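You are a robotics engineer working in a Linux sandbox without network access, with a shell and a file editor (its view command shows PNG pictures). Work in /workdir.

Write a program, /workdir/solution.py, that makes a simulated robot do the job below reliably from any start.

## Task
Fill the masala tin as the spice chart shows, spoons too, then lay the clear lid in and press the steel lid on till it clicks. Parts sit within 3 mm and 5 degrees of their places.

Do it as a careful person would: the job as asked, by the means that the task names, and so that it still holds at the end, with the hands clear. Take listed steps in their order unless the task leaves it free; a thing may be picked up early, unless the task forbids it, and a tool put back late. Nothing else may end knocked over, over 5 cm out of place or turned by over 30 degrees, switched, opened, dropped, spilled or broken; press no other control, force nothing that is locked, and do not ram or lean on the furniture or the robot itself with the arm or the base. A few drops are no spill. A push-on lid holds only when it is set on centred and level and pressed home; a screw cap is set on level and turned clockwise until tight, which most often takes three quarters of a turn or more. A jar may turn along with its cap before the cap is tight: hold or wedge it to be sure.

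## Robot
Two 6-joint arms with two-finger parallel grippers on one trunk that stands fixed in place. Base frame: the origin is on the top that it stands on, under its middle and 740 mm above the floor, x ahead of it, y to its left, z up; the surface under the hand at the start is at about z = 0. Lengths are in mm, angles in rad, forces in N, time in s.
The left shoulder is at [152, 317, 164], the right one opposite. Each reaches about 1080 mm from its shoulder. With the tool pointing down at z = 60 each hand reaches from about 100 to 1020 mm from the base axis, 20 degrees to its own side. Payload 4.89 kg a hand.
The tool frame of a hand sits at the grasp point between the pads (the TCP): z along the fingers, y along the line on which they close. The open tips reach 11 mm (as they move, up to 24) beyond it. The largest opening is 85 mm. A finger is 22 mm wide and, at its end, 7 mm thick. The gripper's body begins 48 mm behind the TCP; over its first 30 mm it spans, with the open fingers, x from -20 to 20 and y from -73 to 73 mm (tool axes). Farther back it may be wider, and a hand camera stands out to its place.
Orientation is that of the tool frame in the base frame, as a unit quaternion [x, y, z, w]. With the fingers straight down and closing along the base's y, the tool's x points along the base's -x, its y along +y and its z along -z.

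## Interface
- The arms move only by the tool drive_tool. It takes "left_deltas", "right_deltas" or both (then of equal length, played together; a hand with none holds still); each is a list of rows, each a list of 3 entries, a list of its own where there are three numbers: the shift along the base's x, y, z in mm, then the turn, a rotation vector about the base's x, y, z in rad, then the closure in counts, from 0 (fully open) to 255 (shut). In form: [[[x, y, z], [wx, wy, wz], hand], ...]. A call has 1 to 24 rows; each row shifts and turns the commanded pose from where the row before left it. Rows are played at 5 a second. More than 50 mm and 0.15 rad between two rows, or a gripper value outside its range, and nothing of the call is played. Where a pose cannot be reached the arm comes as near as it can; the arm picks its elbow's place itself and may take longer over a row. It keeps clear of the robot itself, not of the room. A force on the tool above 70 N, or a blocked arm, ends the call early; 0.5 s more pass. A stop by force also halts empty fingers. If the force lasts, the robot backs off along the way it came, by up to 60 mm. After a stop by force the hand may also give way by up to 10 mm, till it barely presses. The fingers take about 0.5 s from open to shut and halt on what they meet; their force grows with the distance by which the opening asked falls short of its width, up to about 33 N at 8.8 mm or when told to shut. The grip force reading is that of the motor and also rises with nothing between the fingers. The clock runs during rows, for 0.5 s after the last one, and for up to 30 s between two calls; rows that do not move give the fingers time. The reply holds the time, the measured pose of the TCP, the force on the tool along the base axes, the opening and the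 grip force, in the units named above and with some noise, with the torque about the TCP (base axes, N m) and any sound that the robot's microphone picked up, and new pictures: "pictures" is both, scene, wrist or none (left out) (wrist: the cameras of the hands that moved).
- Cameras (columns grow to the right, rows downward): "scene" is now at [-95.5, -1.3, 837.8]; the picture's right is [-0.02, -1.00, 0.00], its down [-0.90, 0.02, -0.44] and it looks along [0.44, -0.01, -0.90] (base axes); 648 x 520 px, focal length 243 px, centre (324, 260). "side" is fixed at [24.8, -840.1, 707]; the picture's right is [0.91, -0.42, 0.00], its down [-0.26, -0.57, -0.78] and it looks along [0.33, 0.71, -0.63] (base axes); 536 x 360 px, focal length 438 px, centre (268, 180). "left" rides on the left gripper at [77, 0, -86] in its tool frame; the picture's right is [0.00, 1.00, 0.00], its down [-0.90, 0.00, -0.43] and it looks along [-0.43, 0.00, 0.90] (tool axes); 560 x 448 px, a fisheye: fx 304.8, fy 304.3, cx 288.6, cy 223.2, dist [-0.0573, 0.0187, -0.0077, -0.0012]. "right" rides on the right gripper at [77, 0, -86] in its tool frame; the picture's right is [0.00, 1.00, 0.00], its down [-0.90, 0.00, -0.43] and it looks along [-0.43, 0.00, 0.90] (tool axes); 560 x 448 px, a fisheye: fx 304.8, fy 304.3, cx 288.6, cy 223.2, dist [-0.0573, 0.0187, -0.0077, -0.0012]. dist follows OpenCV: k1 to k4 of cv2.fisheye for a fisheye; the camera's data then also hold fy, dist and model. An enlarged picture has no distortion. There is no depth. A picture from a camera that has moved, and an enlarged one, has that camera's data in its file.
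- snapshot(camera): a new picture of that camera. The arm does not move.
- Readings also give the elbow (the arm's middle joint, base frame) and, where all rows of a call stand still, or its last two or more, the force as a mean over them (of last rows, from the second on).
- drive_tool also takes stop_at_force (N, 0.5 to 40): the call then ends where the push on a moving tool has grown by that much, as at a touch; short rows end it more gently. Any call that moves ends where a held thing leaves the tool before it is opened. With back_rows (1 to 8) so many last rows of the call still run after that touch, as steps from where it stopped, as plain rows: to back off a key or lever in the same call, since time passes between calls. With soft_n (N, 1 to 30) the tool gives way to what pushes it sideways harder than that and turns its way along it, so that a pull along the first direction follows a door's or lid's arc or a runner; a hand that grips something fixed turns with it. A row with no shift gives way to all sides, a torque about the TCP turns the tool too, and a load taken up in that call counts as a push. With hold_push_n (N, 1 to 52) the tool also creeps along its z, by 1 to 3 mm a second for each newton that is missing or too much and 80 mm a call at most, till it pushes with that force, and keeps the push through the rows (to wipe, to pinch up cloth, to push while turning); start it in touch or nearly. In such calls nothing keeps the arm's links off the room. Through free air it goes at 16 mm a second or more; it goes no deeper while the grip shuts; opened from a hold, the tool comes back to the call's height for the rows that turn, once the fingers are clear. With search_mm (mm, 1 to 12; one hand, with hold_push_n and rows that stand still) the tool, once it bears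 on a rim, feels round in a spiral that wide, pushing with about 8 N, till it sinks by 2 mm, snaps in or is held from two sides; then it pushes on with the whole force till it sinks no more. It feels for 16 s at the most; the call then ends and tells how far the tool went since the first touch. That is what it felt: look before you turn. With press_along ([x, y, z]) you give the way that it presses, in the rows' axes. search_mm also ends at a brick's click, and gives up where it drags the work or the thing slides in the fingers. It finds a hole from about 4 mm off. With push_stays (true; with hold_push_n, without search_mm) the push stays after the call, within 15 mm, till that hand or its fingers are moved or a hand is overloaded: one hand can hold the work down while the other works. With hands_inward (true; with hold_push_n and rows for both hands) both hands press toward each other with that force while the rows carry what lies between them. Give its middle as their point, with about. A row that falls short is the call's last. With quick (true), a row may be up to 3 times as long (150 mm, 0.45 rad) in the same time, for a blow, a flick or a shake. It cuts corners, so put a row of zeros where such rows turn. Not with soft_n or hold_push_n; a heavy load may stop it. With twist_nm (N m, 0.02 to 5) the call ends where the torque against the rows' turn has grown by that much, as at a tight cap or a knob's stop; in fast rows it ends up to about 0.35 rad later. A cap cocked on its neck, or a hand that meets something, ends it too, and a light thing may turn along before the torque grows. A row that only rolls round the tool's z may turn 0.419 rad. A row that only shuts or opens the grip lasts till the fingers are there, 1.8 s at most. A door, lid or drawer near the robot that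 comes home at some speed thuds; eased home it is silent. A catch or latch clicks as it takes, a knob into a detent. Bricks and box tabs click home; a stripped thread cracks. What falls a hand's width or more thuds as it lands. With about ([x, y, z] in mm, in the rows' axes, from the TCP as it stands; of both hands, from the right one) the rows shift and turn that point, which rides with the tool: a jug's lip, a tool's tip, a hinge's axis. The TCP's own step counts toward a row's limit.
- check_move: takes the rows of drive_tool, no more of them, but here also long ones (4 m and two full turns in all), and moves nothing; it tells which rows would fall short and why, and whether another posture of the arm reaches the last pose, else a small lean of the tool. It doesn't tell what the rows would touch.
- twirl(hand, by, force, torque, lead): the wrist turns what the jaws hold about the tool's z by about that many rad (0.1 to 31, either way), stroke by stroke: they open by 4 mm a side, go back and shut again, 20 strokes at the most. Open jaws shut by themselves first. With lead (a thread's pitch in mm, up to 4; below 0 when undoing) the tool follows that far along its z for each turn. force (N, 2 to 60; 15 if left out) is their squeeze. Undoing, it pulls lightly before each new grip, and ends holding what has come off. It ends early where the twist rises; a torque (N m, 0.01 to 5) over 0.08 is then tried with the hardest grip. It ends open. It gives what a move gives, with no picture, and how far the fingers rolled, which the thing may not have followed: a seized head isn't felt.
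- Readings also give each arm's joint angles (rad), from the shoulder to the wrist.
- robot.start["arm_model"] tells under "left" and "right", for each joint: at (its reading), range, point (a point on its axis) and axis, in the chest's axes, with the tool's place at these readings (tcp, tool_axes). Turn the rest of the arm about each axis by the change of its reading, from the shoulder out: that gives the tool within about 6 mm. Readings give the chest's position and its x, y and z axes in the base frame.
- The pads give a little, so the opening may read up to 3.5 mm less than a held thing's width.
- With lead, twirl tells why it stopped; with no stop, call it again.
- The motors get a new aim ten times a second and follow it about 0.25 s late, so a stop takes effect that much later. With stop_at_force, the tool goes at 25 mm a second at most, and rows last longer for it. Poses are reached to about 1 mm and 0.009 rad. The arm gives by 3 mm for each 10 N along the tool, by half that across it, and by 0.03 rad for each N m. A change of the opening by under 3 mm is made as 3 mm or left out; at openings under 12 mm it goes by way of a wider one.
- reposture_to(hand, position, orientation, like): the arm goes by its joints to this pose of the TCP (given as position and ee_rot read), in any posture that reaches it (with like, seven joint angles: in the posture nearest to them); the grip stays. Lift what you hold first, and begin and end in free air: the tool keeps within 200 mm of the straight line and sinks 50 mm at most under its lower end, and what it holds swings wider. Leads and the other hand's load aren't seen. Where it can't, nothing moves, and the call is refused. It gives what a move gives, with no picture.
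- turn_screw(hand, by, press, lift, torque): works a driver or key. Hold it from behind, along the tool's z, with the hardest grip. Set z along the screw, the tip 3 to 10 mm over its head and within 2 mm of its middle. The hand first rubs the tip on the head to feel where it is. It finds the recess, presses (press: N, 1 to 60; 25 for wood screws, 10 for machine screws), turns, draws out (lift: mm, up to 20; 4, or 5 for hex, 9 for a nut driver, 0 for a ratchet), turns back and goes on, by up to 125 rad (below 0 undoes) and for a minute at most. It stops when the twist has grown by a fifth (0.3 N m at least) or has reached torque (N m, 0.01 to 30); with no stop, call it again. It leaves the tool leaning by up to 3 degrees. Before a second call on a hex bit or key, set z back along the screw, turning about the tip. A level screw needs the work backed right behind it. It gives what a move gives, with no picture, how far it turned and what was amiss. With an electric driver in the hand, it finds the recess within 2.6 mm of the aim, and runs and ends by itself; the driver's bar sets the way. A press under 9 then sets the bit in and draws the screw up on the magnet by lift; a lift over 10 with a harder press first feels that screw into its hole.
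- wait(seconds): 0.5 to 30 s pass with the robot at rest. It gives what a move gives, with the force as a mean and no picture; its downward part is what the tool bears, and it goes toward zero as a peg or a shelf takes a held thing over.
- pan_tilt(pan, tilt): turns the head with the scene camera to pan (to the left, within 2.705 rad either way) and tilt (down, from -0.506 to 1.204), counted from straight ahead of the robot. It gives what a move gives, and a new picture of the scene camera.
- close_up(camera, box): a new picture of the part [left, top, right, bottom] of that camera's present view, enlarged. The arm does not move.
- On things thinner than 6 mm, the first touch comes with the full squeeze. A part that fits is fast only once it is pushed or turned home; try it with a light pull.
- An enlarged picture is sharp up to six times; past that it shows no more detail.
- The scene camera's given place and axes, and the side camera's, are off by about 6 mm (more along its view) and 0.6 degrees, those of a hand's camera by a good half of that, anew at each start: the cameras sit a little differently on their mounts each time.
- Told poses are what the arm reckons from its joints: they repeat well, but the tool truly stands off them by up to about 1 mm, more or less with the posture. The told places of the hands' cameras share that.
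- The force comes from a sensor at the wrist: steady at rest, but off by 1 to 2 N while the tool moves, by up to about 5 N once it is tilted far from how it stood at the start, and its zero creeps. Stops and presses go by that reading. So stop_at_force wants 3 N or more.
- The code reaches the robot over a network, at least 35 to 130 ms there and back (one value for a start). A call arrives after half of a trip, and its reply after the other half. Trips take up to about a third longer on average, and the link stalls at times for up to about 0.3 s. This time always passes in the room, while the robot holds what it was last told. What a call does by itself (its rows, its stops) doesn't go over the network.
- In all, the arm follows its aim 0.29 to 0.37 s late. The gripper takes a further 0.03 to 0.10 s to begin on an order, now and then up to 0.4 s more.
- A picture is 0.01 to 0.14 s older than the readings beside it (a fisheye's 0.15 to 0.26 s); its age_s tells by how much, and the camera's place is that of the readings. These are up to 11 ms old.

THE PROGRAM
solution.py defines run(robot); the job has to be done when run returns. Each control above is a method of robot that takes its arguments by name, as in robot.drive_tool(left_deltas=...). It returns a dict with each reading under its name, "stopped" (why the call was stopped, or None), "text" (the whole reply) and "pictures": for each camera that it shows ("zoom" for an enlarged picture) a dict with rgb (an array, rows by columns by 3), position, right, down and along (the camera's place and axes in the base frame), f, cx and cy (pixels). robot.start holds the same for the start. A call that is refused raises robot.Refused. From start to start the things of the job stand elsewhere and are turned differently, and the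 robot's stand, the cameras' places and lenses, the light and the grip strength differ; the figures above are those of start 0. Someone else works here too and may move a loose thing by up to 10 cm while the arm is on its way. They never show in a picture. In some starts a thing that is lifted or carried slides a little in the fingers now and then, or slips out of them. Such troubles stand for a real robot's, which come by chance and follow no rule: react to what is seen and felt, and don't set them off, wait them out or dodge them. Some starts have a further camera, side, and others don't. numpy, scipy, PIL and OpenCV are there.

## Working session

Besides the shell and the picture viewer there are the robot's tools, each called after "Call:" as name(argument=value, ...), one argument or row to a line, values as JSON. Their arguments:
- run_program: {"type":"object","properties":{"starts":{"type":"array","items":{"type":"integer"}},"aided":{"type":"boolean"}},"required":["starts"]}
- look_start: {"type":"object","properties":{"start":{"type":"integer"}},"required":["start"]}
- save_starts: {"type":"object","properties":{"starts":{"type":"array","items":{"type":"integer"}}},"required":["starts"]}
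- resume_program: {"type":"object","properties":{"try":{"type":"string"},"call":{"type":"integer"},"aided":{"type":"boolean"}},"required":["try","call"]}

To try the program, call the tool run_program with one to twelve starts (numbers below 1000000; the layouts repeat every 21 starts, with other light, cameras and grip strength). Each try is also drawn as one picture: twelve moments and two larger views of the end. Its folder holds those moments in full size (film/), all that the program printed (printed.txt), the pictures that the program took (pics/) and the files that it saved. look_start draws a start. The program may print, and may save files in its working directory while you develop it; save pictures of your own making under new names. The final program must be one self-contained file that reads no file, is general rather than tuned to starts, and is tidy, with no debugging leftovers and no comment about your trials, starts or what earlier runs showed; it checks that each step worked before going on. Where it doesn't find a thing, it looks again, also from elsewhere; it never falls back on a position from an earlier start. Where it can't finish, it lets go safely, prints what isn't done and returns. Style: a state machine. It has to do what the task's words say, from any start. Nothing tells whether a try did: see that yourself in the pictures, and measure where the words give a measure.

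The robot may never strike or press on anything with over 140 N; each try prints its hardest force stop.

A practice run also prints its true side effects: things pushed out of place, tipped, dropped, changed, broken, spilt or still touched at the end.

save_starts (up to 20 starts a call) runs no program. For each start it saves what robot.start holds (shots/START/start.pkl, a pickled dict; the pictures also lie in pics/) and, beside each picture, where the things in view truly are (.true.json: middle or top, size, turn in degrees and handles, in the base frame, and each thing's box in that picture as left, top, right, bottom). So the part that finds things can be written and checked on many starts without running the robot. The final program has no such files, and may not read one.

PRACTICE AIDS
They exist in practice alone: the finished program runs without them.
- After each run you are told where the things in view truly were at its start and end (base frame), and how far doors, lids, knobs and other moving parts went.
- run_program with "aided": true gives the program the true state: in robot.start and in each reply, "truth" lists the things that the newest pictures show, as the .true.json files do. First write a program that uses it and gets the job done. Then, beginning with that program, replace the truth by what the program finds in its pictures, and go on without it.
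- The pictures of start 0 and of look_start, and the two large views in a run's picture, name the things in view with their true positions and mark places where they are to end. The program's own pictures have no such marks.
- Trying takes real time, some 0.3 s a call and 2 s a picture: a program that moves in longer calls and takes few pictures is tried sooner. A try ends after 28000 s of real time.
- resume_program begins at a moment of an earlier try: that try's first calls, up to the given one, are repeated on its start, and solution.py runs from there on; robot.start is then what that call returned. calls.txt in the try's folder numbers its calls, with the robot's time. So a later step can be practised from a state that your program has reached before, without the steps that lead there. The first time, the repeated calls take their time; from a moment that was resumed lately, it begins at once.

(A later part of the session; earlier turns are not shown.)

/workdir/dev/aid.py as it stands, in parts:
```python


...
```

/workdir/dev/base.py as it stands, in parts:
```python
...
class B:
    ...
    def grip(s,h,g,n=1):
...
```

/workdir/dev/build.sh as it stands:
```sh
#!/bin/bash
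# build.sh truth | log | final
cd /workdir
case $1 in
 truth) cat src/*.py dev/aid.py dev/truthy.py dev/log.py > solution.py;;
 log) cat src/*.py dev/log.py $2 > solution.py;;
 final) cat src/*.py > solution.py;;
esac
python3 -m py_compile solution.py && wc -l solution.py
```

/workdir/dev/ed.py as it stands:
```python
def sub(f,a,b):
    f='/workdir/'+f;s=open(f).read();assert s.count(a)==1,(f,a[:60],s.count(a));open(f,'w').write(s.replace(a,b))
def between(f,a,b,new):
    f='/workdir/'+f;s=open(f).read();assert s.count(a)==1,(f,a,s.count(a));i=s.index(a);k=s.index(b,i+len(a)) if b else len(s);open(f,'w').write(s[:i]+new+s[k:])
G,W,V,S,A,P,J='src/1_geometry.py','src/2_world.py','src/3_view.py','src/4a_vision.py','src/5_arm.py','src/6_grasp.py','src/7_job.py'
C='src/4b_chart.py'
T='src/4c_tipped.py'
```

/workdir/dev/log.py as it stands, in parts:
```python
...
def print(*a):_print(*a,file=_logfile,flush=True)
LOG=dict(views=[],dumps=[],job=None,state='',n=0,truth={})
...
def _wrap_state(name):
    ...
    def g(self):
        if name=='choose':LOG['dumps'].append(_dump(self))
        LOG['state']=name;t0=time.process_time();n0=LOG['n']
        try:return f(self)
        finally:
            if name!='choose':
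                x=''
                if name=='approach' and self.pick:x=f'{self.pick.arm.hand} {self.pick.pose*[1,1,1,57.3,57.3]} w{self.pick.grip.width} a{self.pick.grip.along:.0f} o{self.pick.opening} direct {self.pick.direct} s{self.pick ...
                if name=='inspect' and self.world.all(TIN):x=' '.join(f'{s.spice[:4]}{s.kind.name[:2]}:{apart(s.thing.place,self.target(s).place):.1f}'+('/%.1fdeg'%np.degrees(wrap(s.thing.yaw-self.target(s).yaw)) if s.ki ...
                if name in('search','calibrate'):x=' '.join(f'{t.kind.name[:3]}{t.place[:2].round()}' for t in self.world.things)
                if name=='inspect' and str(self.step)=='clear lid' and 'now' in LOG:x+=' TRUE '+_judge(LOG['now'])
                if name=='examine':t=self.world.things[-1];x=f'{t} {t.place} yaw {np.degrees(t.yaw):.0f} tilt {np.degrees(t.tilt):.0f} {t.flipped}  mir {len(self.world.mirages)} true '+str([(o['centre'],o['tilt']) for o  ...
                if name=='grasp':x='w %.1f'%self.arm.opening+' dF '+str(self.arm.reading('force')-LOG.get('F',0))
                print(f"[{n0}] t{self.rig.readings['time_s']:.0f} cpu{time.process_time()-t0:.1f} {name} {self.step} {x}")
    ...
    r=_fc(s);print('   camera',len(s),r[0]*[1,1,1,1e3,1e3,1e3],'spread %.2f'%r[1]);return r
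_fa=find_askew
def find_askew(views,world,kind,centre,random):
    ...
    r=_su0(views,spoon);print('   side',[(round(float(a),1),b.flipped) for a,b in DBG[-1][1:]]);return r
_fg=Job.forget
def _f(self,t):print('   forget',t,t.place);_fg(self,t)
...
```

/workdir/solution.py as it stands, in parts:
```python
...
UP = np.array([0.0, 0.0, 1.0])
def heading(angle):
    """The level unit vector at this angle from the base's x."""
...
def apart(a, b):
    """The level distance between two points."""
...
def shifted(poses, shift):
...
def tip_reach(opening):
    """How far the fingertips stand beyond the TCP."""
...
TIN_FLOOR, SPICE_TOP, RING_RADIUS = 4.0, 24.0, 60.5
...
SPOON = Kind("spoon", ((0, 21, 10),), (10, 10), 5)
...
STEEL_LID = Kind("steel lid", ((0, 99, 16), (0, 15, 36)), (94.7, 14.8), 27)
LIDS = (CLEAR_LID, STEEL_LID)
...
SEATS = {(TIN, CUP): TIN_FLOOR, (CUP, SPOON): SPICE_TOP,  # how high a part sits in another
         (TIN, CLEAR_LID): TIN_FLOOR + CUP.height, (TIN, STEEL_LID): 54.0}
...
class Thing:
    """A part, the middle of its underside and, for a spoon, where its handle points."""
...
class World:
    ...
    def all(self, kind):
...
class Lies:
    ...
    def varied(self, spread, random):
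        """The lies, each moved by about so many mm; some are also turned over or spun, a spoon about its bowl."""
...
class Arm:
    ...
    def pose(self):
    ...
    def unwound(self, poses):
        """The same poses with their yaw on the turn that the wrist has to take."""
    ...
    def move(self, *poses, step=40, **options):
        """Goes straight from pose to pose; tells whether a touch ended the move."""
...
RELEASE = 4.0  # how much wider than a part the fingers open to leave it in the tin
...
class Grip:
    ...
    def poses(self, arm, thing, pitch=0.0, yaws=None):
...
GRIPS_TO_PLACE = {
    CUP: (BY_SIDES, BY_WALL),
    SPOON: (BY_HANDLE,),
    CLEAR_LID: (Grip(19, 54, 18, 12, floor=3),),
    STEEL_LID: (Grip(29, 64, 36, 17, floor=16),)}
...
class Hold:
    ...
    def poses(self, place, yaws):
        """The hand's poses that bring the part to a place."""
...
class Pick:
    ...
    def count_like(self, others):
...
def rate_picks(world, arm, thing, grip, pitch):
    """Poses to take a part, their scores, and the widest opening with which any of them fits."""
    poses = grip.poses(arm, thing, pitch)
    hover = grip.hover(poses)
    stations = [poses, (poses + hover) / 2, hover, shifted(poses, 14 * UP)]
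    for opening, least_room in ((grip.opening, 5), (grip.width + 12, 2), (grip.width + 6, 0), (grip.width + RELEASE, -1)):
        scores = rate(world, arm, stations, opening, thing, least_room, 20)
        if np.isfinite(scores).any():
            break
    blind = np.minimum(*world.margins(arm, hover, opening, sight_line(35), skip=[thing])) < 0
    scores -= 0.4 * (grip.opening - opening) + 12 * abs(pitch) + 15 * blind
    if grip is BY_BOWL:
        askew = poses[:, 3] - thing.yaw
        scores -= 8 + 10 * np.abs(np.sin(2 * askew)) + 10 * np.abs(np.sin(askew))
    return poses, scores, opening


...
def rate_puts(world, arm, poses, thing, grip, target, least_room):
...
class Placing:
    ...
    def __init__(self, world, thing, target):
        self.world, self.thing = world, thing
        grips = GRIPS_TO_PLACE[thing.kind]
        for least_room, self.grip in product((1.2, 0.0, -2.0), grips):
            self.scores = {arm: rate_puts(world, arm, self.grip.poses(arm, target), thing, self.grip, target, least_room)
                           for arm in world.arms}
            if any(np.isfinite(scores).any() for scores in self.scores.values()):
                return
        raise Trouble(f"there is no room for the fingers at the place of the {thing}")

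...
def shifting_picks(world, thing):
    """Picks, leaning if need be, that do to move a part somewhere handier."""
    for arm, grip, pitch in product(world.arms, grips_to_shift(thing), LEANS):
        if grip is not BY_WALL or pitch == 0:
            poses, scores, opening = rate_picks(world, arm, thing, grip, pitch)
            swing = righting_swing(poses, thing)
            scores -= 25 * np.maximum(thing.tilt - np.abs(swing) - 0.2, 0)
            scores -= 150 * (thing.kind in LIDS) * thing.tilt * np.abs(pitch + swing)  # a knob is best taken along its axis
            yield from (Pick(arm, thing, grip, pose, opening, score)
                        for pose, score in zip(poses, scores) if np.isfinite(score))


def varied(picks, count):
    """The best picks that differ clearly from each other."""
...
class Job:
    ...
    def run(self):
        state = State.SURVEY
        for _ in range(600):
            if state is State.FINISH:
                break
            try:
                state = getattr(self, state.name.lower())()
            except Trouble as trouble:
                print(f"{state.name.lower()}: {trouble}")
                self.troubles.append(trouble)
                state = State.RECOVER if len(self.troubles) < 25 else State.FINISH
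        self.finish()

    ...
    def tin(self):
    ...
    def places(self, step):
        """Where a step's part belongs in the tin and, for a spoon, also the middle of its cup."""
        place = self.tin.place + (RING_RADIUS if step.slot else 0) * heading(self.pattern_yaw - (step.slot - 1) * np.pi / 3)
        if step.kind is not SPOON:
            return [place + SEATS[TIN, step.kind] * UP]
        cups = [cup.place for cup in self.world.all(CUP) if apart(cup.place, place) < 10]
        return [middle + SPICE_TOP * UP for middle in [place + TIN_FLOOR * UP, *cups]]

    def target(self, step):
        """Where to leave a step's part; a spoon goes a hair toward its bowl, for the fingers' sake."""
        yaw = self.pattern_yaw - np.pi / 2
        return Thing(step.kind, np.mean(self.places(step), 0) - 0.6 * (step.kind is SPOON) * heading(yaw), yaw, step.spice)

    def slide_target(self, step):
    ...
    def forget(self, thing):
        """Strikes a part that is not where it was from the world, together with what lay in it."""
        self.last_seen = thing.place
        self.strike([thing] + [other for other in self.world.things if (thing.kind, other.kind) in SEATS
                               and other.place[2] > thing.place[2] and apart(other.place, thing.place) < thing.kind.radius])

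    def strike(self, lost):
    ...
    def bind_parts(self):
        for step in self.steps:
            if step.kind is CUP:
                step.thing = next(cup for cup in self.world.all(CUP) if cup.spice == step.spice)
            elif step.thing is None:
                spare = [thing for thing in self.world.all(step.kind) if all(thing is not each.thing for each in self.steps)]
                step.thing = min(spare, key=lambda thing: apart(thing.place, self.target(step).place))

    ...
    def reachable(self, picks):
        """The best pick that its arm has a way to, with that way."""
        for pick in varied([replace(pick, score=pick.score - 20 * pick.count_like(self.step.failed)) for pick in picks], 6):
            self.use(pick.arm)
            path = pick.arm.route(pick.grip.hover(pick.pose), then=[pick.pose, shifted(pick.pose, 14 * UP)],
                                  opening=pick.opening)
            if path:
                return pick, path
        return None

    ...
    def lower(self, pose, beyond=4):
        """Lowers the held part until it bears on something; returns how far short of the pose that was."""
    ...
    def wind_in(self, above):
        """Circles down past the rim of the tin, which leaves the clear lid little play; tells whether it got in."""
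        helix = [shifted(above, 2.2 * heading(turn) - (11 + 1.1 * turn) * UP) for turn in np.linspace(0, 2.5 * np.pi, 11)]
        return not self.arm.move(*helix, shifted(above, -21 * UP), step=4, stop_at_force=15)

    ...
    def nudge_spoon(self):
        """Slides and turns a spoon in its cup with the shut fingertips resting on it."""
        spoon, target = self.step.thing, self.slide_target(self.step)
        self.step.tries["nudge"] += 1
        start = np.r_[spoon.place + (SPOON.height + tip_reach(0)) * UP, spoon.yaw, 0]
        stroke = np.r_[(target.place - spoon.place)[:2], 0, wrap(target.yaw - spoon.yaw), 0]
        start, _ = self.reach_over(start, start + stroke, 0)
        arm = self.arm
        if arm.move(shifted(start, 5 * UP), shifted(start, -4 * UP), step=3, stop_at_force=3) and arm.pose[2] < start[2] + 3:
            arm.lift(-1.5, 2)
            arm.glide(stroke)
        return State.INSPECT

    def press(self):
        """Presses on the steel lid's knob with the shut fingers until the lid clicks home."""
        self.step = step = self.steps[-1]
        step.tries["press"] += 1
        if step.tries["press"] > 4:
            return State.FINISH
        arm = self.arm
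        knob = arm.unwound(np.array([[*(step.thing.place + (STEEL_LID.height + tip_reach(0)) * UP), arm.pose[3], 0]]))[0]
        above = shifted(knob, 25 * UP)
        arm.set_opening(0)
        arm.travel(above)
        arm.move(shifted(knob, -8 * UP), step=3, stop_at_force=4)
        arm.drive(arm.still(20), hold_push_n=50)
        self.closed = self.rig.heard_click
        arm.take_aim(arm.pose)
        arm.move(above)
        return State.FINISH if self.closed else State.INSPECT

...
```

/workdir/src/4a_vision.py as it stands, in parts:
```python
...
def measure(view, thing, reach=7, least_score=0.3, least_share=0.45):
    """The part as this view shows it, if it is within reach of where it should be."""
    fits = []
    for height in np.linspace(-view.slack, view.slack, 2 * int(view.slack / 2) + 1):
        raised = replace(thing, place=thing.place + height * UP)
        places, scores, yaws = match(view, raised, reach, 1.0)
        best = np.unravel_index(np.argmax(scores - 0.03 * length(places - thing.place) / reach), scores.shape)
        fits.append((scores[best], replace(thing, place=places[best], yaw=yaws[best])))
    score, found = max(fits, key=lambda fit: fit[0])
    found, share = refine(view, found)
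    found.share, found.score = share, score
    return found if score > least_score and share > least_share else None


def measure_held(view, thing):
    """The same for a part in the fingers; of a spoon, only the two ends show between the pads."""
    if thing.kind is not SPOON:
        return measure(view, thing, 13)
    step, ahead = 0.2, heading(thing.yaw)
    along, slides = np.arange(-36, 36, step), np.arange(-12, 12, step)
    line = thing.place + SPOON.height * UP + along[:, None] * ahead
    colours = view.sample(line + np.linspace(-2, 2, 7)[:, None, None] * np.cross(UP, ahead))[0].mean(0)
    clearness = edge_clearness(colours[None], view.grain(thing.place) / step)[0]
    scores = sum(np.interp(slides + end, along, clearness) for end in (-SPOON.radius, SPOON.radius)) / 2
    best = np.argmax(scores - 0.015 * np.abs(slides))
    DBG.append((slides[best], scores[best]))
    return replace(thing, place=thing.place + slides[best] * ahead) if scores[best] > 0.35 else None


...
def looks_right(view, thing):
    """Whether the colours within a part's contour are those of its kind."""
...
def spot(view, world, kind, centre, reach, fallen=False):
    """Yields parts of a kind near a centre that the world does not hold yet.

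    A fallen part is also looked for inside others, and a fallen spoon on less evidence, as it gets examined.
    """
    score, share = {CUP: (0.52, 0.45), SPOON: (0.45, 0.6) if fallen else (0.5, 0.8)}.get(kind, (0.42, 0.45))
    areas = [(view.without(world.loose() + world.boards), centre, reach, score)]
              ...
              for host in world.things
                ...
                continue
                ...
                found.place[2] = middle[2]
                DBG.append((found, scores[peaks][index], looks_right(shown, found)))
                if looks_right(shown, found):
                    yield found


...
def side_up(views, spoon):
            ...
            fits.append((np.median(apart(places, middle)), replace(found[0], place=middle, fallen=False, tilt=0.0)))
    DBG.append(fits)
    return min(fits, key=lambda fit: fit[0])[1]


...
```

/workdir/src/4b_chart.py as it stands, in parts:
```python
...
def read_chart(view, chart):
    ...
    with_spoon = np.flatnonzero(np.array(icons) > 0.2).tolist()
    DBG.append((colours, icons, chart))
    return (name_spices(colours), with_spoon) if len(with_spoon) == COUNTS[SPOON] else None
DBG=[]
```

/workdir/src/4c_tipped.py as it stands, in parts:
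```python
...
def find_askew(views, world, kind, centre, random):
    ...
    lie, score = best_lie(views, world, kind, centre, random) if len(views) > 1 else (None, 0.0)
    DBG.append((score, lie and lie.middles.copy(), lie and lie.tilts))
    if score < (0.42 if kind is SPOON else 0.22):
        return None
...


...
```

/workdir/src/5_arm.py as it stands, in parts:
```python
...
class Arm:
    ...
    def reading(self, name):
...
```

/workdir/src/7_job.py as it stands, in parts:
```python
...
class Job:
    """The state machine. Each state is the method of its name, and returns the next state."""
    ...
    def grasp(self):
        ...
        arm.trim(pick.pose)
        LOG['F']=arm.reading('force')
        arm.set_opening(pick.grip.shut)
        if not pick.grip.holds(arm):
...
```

```bash
cd /workdir/dev && cp -r ../src ../src_061 && python3 - <<'E'
from ed import *
sub(S,'''    found.share, found.score = share, score
''','')
sub(S,'''    DBG.append((slides[best], scores[best]))
''','')
sub(S,'''                DBG.append((found, scores[peaks][index], looks_right(shown, found)))
''','')
sub(S,'''    DBG.append(fits)
''','')
sub(C,'''    DBG.append((colours, icons, chart))
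''','')
sub(C,'DBG=[]\n','')
sub(T,'''    DBG.append((score, lie and lie.middles.copy(), lie and lie.tilts))
''','')
sub(J,'''        LOG['F']=arm.reading('force')
''','')
L='dev/log.py'
sub(L,"+' dF '+str(self.arm.reading('force')-LOG.get('F',0))","")
between(L,'_fa=find_askew','_fg=Job.forget','''_bl=best_lie
def best_lie(views,world,kind,centre,random):
    r=_bl(views,world,kind,centre,random);print('   askew',kind.name,centre,'views',[v.index for v in views],'score %.2f'%r[1],r[0] and r[0].middles);return r
''')
E
grep -n "DBG\|LOG" ../src/*; awk 'length>120{print FILENAME": "FNR": "length}' ../src/*; cat x_rim.py; cat resume.py
```

```text
../src/6_grasp.py: 162: 122
../src/6_grasp.py: 191: 121
../src/6_grasp.py: 241: 124
../src/7_job.py: 95: 124
../src/7_job.py: 104: 123
../src/7_job.py: 201: 124
../src/7_job.py: 318: 125
../src/7_job.py: 382: 124
../src/7_job.py: 498: 122
../src/7_job.py: 601: 125
../src/7_job.py: 613: 121

_set_in=Job.set_in
RNG=np.random.default_rng()
XN=[3]
def _trial(self,pose,above):
    arm,step=self.arm,self.step
    if step.kind is not CUP:raise SystemExit
    if step.slot==0 or RNG.random()<.35 or step.tries['drop'] or XN[0]==0:return _set_in(self,pose,above)
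    XN[0]-=1;step.tries.clear();step.tries['drop']=1
    r=RNG.uniform(66,122);out=heading(bearing(self.target(step).place-self.tin.place))
    try:arm.move(shifted(above,(r-60.5)*out+4*UP))
    except Trouble:pass
    at=self.hold.carried(arm.pose).place*[1,1,0]
    arm.set_opening(self.hold.grip.width+12);arm.lift(15,10);arm.set_opening(0)
    v=arm.look()
    t=[t for t in self.rig.call('pan_tilt',pan=0,tilt=1.15)['truth']+v.truth if t['name']==str(step)]
    for f in (print,_print):
        f('DROP',LOG['n'],step,'r %.0f'%r,'w',self.pick.grip.width,*(['->r %.0f'%apart(np.array(t[0]['centre']),self.tin.place),'moved %.0f'%apart(np.array(t[0]['centre']),at),t[0]['centre'][2],t[0]['tilt']] if t else []))
    raise Trouble('dropped')
Job.set_in=_trial
_ap=Job.approach
def _a(self):
    if self.step.kind is not CUP:_print('CUPS DONE');return State.FINISH
    return _ap(self)
Job.approach=_a
"""resume.py RUN [CALL]: lists the resumable moments, or appends that moment's state to solution.py"""
import pickle,sys
D=pickle.load(open(f'/workdir/runs/{sys.argv[1]}/dumps.pkl','rb'))
if len(sys.argv)<3:print([(pickle.loads(d)['call'],pickle.loads(d)['step']) for d in D])
else:open('/workdir/solution.py','a').write('\nRESUME=%r\n'%[d for d in D if pickle.loads(d)['call']==int(sys.argv[2])][-1])
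```

```bash
cd /workdir/dev && python3 - <<'E'
from ed import *
sub(P,'''    for opening, least_room in ((grip.opening, 5), (grip.width + 12, 2), (grip.width + 6, 0), (grip.width + RELEASE, -1)):
''','''    openings = grip.opening, grip.width + 12, grip.width + 6, grip.width + RELEASE
    for opening, least_room in zip(openings, (5, 2, 0, -1)):
''')
sub(P,'''        grips = GRIPS_TO_PLACE[thing.kind]
        for least_room, self.grip in product((1.2, 0.0, -2.0), grips):
            self.scores = {arm: rate_puts(world, arm, self.grip.poses(arm, target), thing, self.grip, target, least_room)
                           for arm in world.arms}
''','''        for least_room, grip in product((1.2, 0.0, -2.0), GRIPS_TO_PLACE[thing.kind]):
            self.grip = grip
            self.scores = {arm: rate_puts(world, arm, grip.poses(arm, target), thing, grip, target, least_room)
                           for arm in world.arms}
''')
sub(P,'''            scores -= 150 * (thing.kind in LIDS) * thing.tilt * np.abs(pitch + swing)  # a knob is best taken along its axis
''','''            if thing.kind in LIDS:  # a knob is best taken along its axis
                scores -= 150 * thing.tilt * np.abs(pitch + swing)
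''')
sub(J,'''        place = self.tin.place + (RING_RADIUS if step.slot else 0) * heading(self.pattern_yaw - (step.slot - 1) * np.pi / 3)
''','''        way = heading(self.pattern_yaw - (step.slot - 1) * np.pi / 3)
        place = self.tin.place + (RING_RADIUS if step.slot else 0) * way
''')
sub(J,'''        return Thing(step.kind, np.mean(self.places(step), 0) - 0.6 * (step.kind is SPOON) * heading(yaw), yaw, step.spice)
''','''        place = np.mean(self.places(step), 0) - 0.6 * (step.kind is SPOON) * heading(yaw)
        return Thing(step.kind, place, yaw, step.spice)
''')
sub(J,'''        self.strike([thing] + [other for other in self.world.things if (thing.kind, other.kind) in SEATS
                               and other.place[2] > thing.place[2] and apart(other.place, thing.place) < thing.kind.radius])
''','''        inside = [other for other in self.world.things if (thing.kind, other.kind) in SEATS
                  and other.place[2] > thing.place[2] and apart(other.place, thing.place) < thing.kind.radius]
        self.strike([thing, *inside])
''')
sub(J,'''                spare = [thing for thing in self.world.all(step.kind) if all(thing is not each.thing for each in self.steps)]
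''','''                taken = [each.thing for each in self.steps]
                spare = [thing for thing in self.world.all(step.kind) if thing not in taken]
''')
sub(J,'''        for pick in varied([replace(pick, score=pick.score - 20 * pick.count_like(self.step.failed)) for pick in picks], 6):
''','''        picks = [replace(pick, score=pick.score - 20 * pick.count_like(self.step.failed)) for pick in picks]
        for pick in varied(picks, 6):
''')
sub(J,'''        helix = [shifted(above, 2.2 * heading(turn) - (11 + 1.1 * turn) * UP) for turn in np.linspace(0, 2.5 * np.pi, 11)]
''','''        turns = np.linspace(0, 2.5 * np.pi, 11)
        helix = [shifted(above, 2.2 * heading(turn) - (11 + 1.1 * turn) * UP) for turn in turns]
''')
sub(J,'''        if arm.move(shifted(start, 5 * UP), shifted(start, -4 * UP), step=3, stop_at_force=3) and arm.pose[2] < start[2] + 3:
''','''        touched = arm.move(shifted(start, 5 * UP), shifted(start, -4 * UP), step=3, stop_at_force=3)
        if touched and arm.pose[2] < start[2] + 3:
''')
sub(J,'''        knob = arm.unwound(np.array([[*(step.thing.place + (STEEL_LID.height + tip_reach(0)) * UP), arm.pose[3], 0]]))[0]
''','''        on_knob = step.thing.place + (STEEL_LID.height + tip_reach(0)) * UP
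        knob = arm.unwound(np.array([[*on_knob, arm.pose[3], 0]]))[0]
''')
sub(J,'''            except Trouble as trouble:
                print(f"{state.name.lower()}: {trouble}")
''','''            except (Trouble, ValueError, IndexError) as trouble:  # the latter two from a fit that has too little to go on
                print(f"{state.name.lower()}: {trouble}")
''')
sub(J,'''# the latter two from a fit that has too little to go on''','''# a fit with too little to go on raises the last two''')
E
awk 'length>120{print FILENAME": "FNR": "length}' ../src/*; ./build.sh final; cd ..; python3 - <<'E'
import ast,re
s=open('solution.py').read();t=ast.parse(s)
names=[]
for n in ast.walk(t):
    if isinstance(n,(ast.Import,ast.ImportFrom)):names+=[(a.asname or a.name) for a in n.names]
    if isinstance(n,(ast.FunctionDef,ast.ClassDef)):names.append(n.name)
for n in t.body:
    if isinstance(n,ast.Assign):names+=[x.id for x in ast.walk(n.targets[0]) if isinstance(x,ast.Name)]
print('unused',[n for n in names if len(re.findall(r'\b'+n+r'\b',s,flags=re.I))<2])
import builtins,symtable
g={x for x in names}|set(dir(builtins))
def walk(tb):
    for sy in tb.get_symbols():
        if sy.is_global() and sy.is_referenced() and sy.get_name() not in g:print('undefined',tb.get_name(),sy.get_name())
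        if tb.get_type()=='function' and sy.is_local() and not sy.is_referenced() and sy.get_name() not in('_','self') and not any(c.lookup(sy.get_name()) for c in tb.get_children() if sy.get_name() in c.get_identifiers()):print('unused local',tb.get_name(),sy.get_name())
    for c in tb.get_children():walk(c)
walk(symtable.symtable(s,'s','exec'))
E
python3 dev/resume.py 061_start78 | tr ')' '\n' | tail -8 | tr '\n' ' '
```

```text
2252 solution.py
unused ['__getitem__']
undefined top hand
undefined top side
undefined top out
undefined top a
undefined top b
unused local finger_points opening
unused local hand_spheres opening
unused local genexpr .0
unused local genexpr .0
unused local outline top_left
unused local outline edge
unused local all kind
unused local changed removed
unused local support kind
unused local support place
unused local genexpr .0
unused local genexpr .0
unused local room skip
unused local genexpr .0
unused local genexpr .0
unused local trace along
unused local genexpr .0
unused local genexpr .0
unused local genexpr .0
unused local genexpr .0
unused local genexpr .0
unused local genexpr .0
unused local genexpr .0
unused local fit_board view
unused local best_lie batches
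unused local best_lie picture
unused local find_askew others
unused local genexpr .0
unused local genexpr .0
unused local genexpr .0
unused local genexpr .0
unused local genexpr .0
unused local __init__ target
unused local __init__ least_room
unused local genexpr .0
unused local genexpr .0
unused local genexpr .0
unused local genexpr .0
unused local genexpr .0
unused local genexpr .0
unused local contents held
unused local genexpr .0
unused local genexpr .0
unused local read_chart spices
unused local genexpr .0
unused local bind_parts taken
unused local genexpr .0
unused local beside places
unused local genexpr .0
unused local genexpr .0
, (270, 'chilli spoon' , (284, 'chilli spoon' , (308, 'chilli spoon' , (336, 'turmeric spoon' , (347, 'turmeric spoon' , (362, 'clear lid' , (378, 'clear lid' ] 
```

```bash
cd /workdir && dev/build.sh log && python3 dev/resume.py 061_start78 378 && cat dev/x_riml.py
```

```text
2365 solution.py

_set_in=Job.set_in
RNG=np.random.default_rng()
XN={CLEAR_LID:NC,STEEL_LID:NS}
def _trial(self,pose,above):
    arm,step=self.arm,self.step
    if not XN.get(step.kind):return _set_in(self,pose,above)
    XN[step.kind]-=1;step.tries.clear();self.troubles.clear();step.failed.clear()
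    r=RNG.uniform(5,185);out=heading(RNG.uniform(-1.5,1.5))
    try:arm.move(shifted(above,r*out+4*UP))
    except Trouble:pass
    at=self.hold.carried(arm.pose).place*[1,1,0]
    arm.set_opening(self.hold.grip.width+12);arm.lift(25,10);arm.set_opening(0)
    v=arm.look()
    t=[t for t in self.rig.call('pan_tilt',pan=0,tilt=1.15)['truth']+v.truth if t['name']==('clear inner lid' if step.kind is CLEAR_LID else 'masala tin lid')]
    for f in (print,_print):
        f('DROP',LOG['n'],step,'r %.0f'%r,*(['->r %.0f'%apart(np.array(t[0]['centre']),self.tin.place),'moved %.0f'%apart(np.array(t[0]['centre']),at),t[0]['centre'][2],t[0]['tilt']] if t else []))
    raise Trouble('dropped')
Job.set_in=_trial
```

Call:
resume_program(
  try="061_start78",
  call=378,
  aided=true,
)

```text
start 78: the program ran to its end; ended at 685 s after 79 calls; force stops 0; side effects: none; picture: runs/062_start78/film.png
truly, at the start (base frame, mm): masala tin middle [297.0, 133.0, 33.0], turned -92.0 degrees; salt cup middle [275.0, -23.0, 20.0], turned -76.0 degrees; turmeric cup middle [108.0, -35.0, 20.0], turned 40.0 degrees; mustard cup middle [178.0, 329.0, 20.0], turned -165.0 degrees; coriander cup middle [100.0, 215.0, 20.0], turned -78.0 degrees; chilli cup middle [438.0, 477.0, 20.0], turned 176.0 degrees; cardamom cup middle [457.0, 166.0, 20.0], turned -135.0 degrees; cumin cup middle [462.0, 6.0, 20.0], turned -64.0 degrees; spice spoon middle [273.0, 302.0, 5.0], turned 101.0 degrees; spice spoon middle [434.0, 330.0, 5.0], turned 159.0 degrees; clear inner lid middle [217.0, 477.0, 9.0], turned -3.0 degrees; masala tin lid middle [274.0, -267.0, 18.0], turned 109.0 degrees; spice chart middle [630.0, -72.0, 133.0], turned -84.0 degrees; masala tin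 leaflet middle [628.0, 333.0, 133.0], turned -92.0 degrees
truly, at the end (base frame, mm): masala tin middle [298.0, 133.0, 33.0], turned -92.0 degrees; salt cup middle [297.0, 134.0, 24.0], turned -67.0 degrees; turmeric cup middle [237.0, 131.0, 24.0], turned 99.0 degrees; mustard cup middle [269.0, 81.0, 24.0], turned -133.0 degrees; coriander cup middle [329.0, 81.0, 24.0], turned -49.0 degrees; chilli cup middle [359.0, 134.0, 24.0], turned 161.0 degrees; cardamom cup middle [328.0, 186.0, 24.0], turned -80.0 degrees; cumin cup middle [267.0, 186.0, 24.0], turned -107.0 degrees; spice spoon middle [359.0, 136.0, 33.0], turned -89.0 degrees; spice spoon middle [238.0, 132.0, 33.0], turned -89.0 degrees; clear inner lid middle [297.0, 133.0, 53.0], turned -64.0 degrees; masala tin lid middle [298.0, 133.0, 72.0], turned 157.0 degrees; masala tin leaflet middle [628.0, 333.0, 133.0], turned -92.0 degrees
JUDGE salt 1.4 ring [0.5 0.1 1.  1.2 1.1 0.6] yaw 0.9 spoons [(2.1, 0, 33.0), (0.5, 0, 33.0)] lids [(1.0, 53.0), (0.0, 72.0)] tilts []
closed True troubles [] tries chilli spoon:ap4pu1 turmeric spoon:ap1pu1nu1 clear lid:ap4pu2
```

```bash
cd /workdir && dev/build.sh final && rm -rf src_063 && cp -r src src_063 && md5sum solution.py && grep -n -i -E "truth|open\(|pickle|DBG|LOG\[" solution.py
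```

```text
2252 solution.py
8b1a59ffbd025a52e1e3021657e05cf6  solution.py
```

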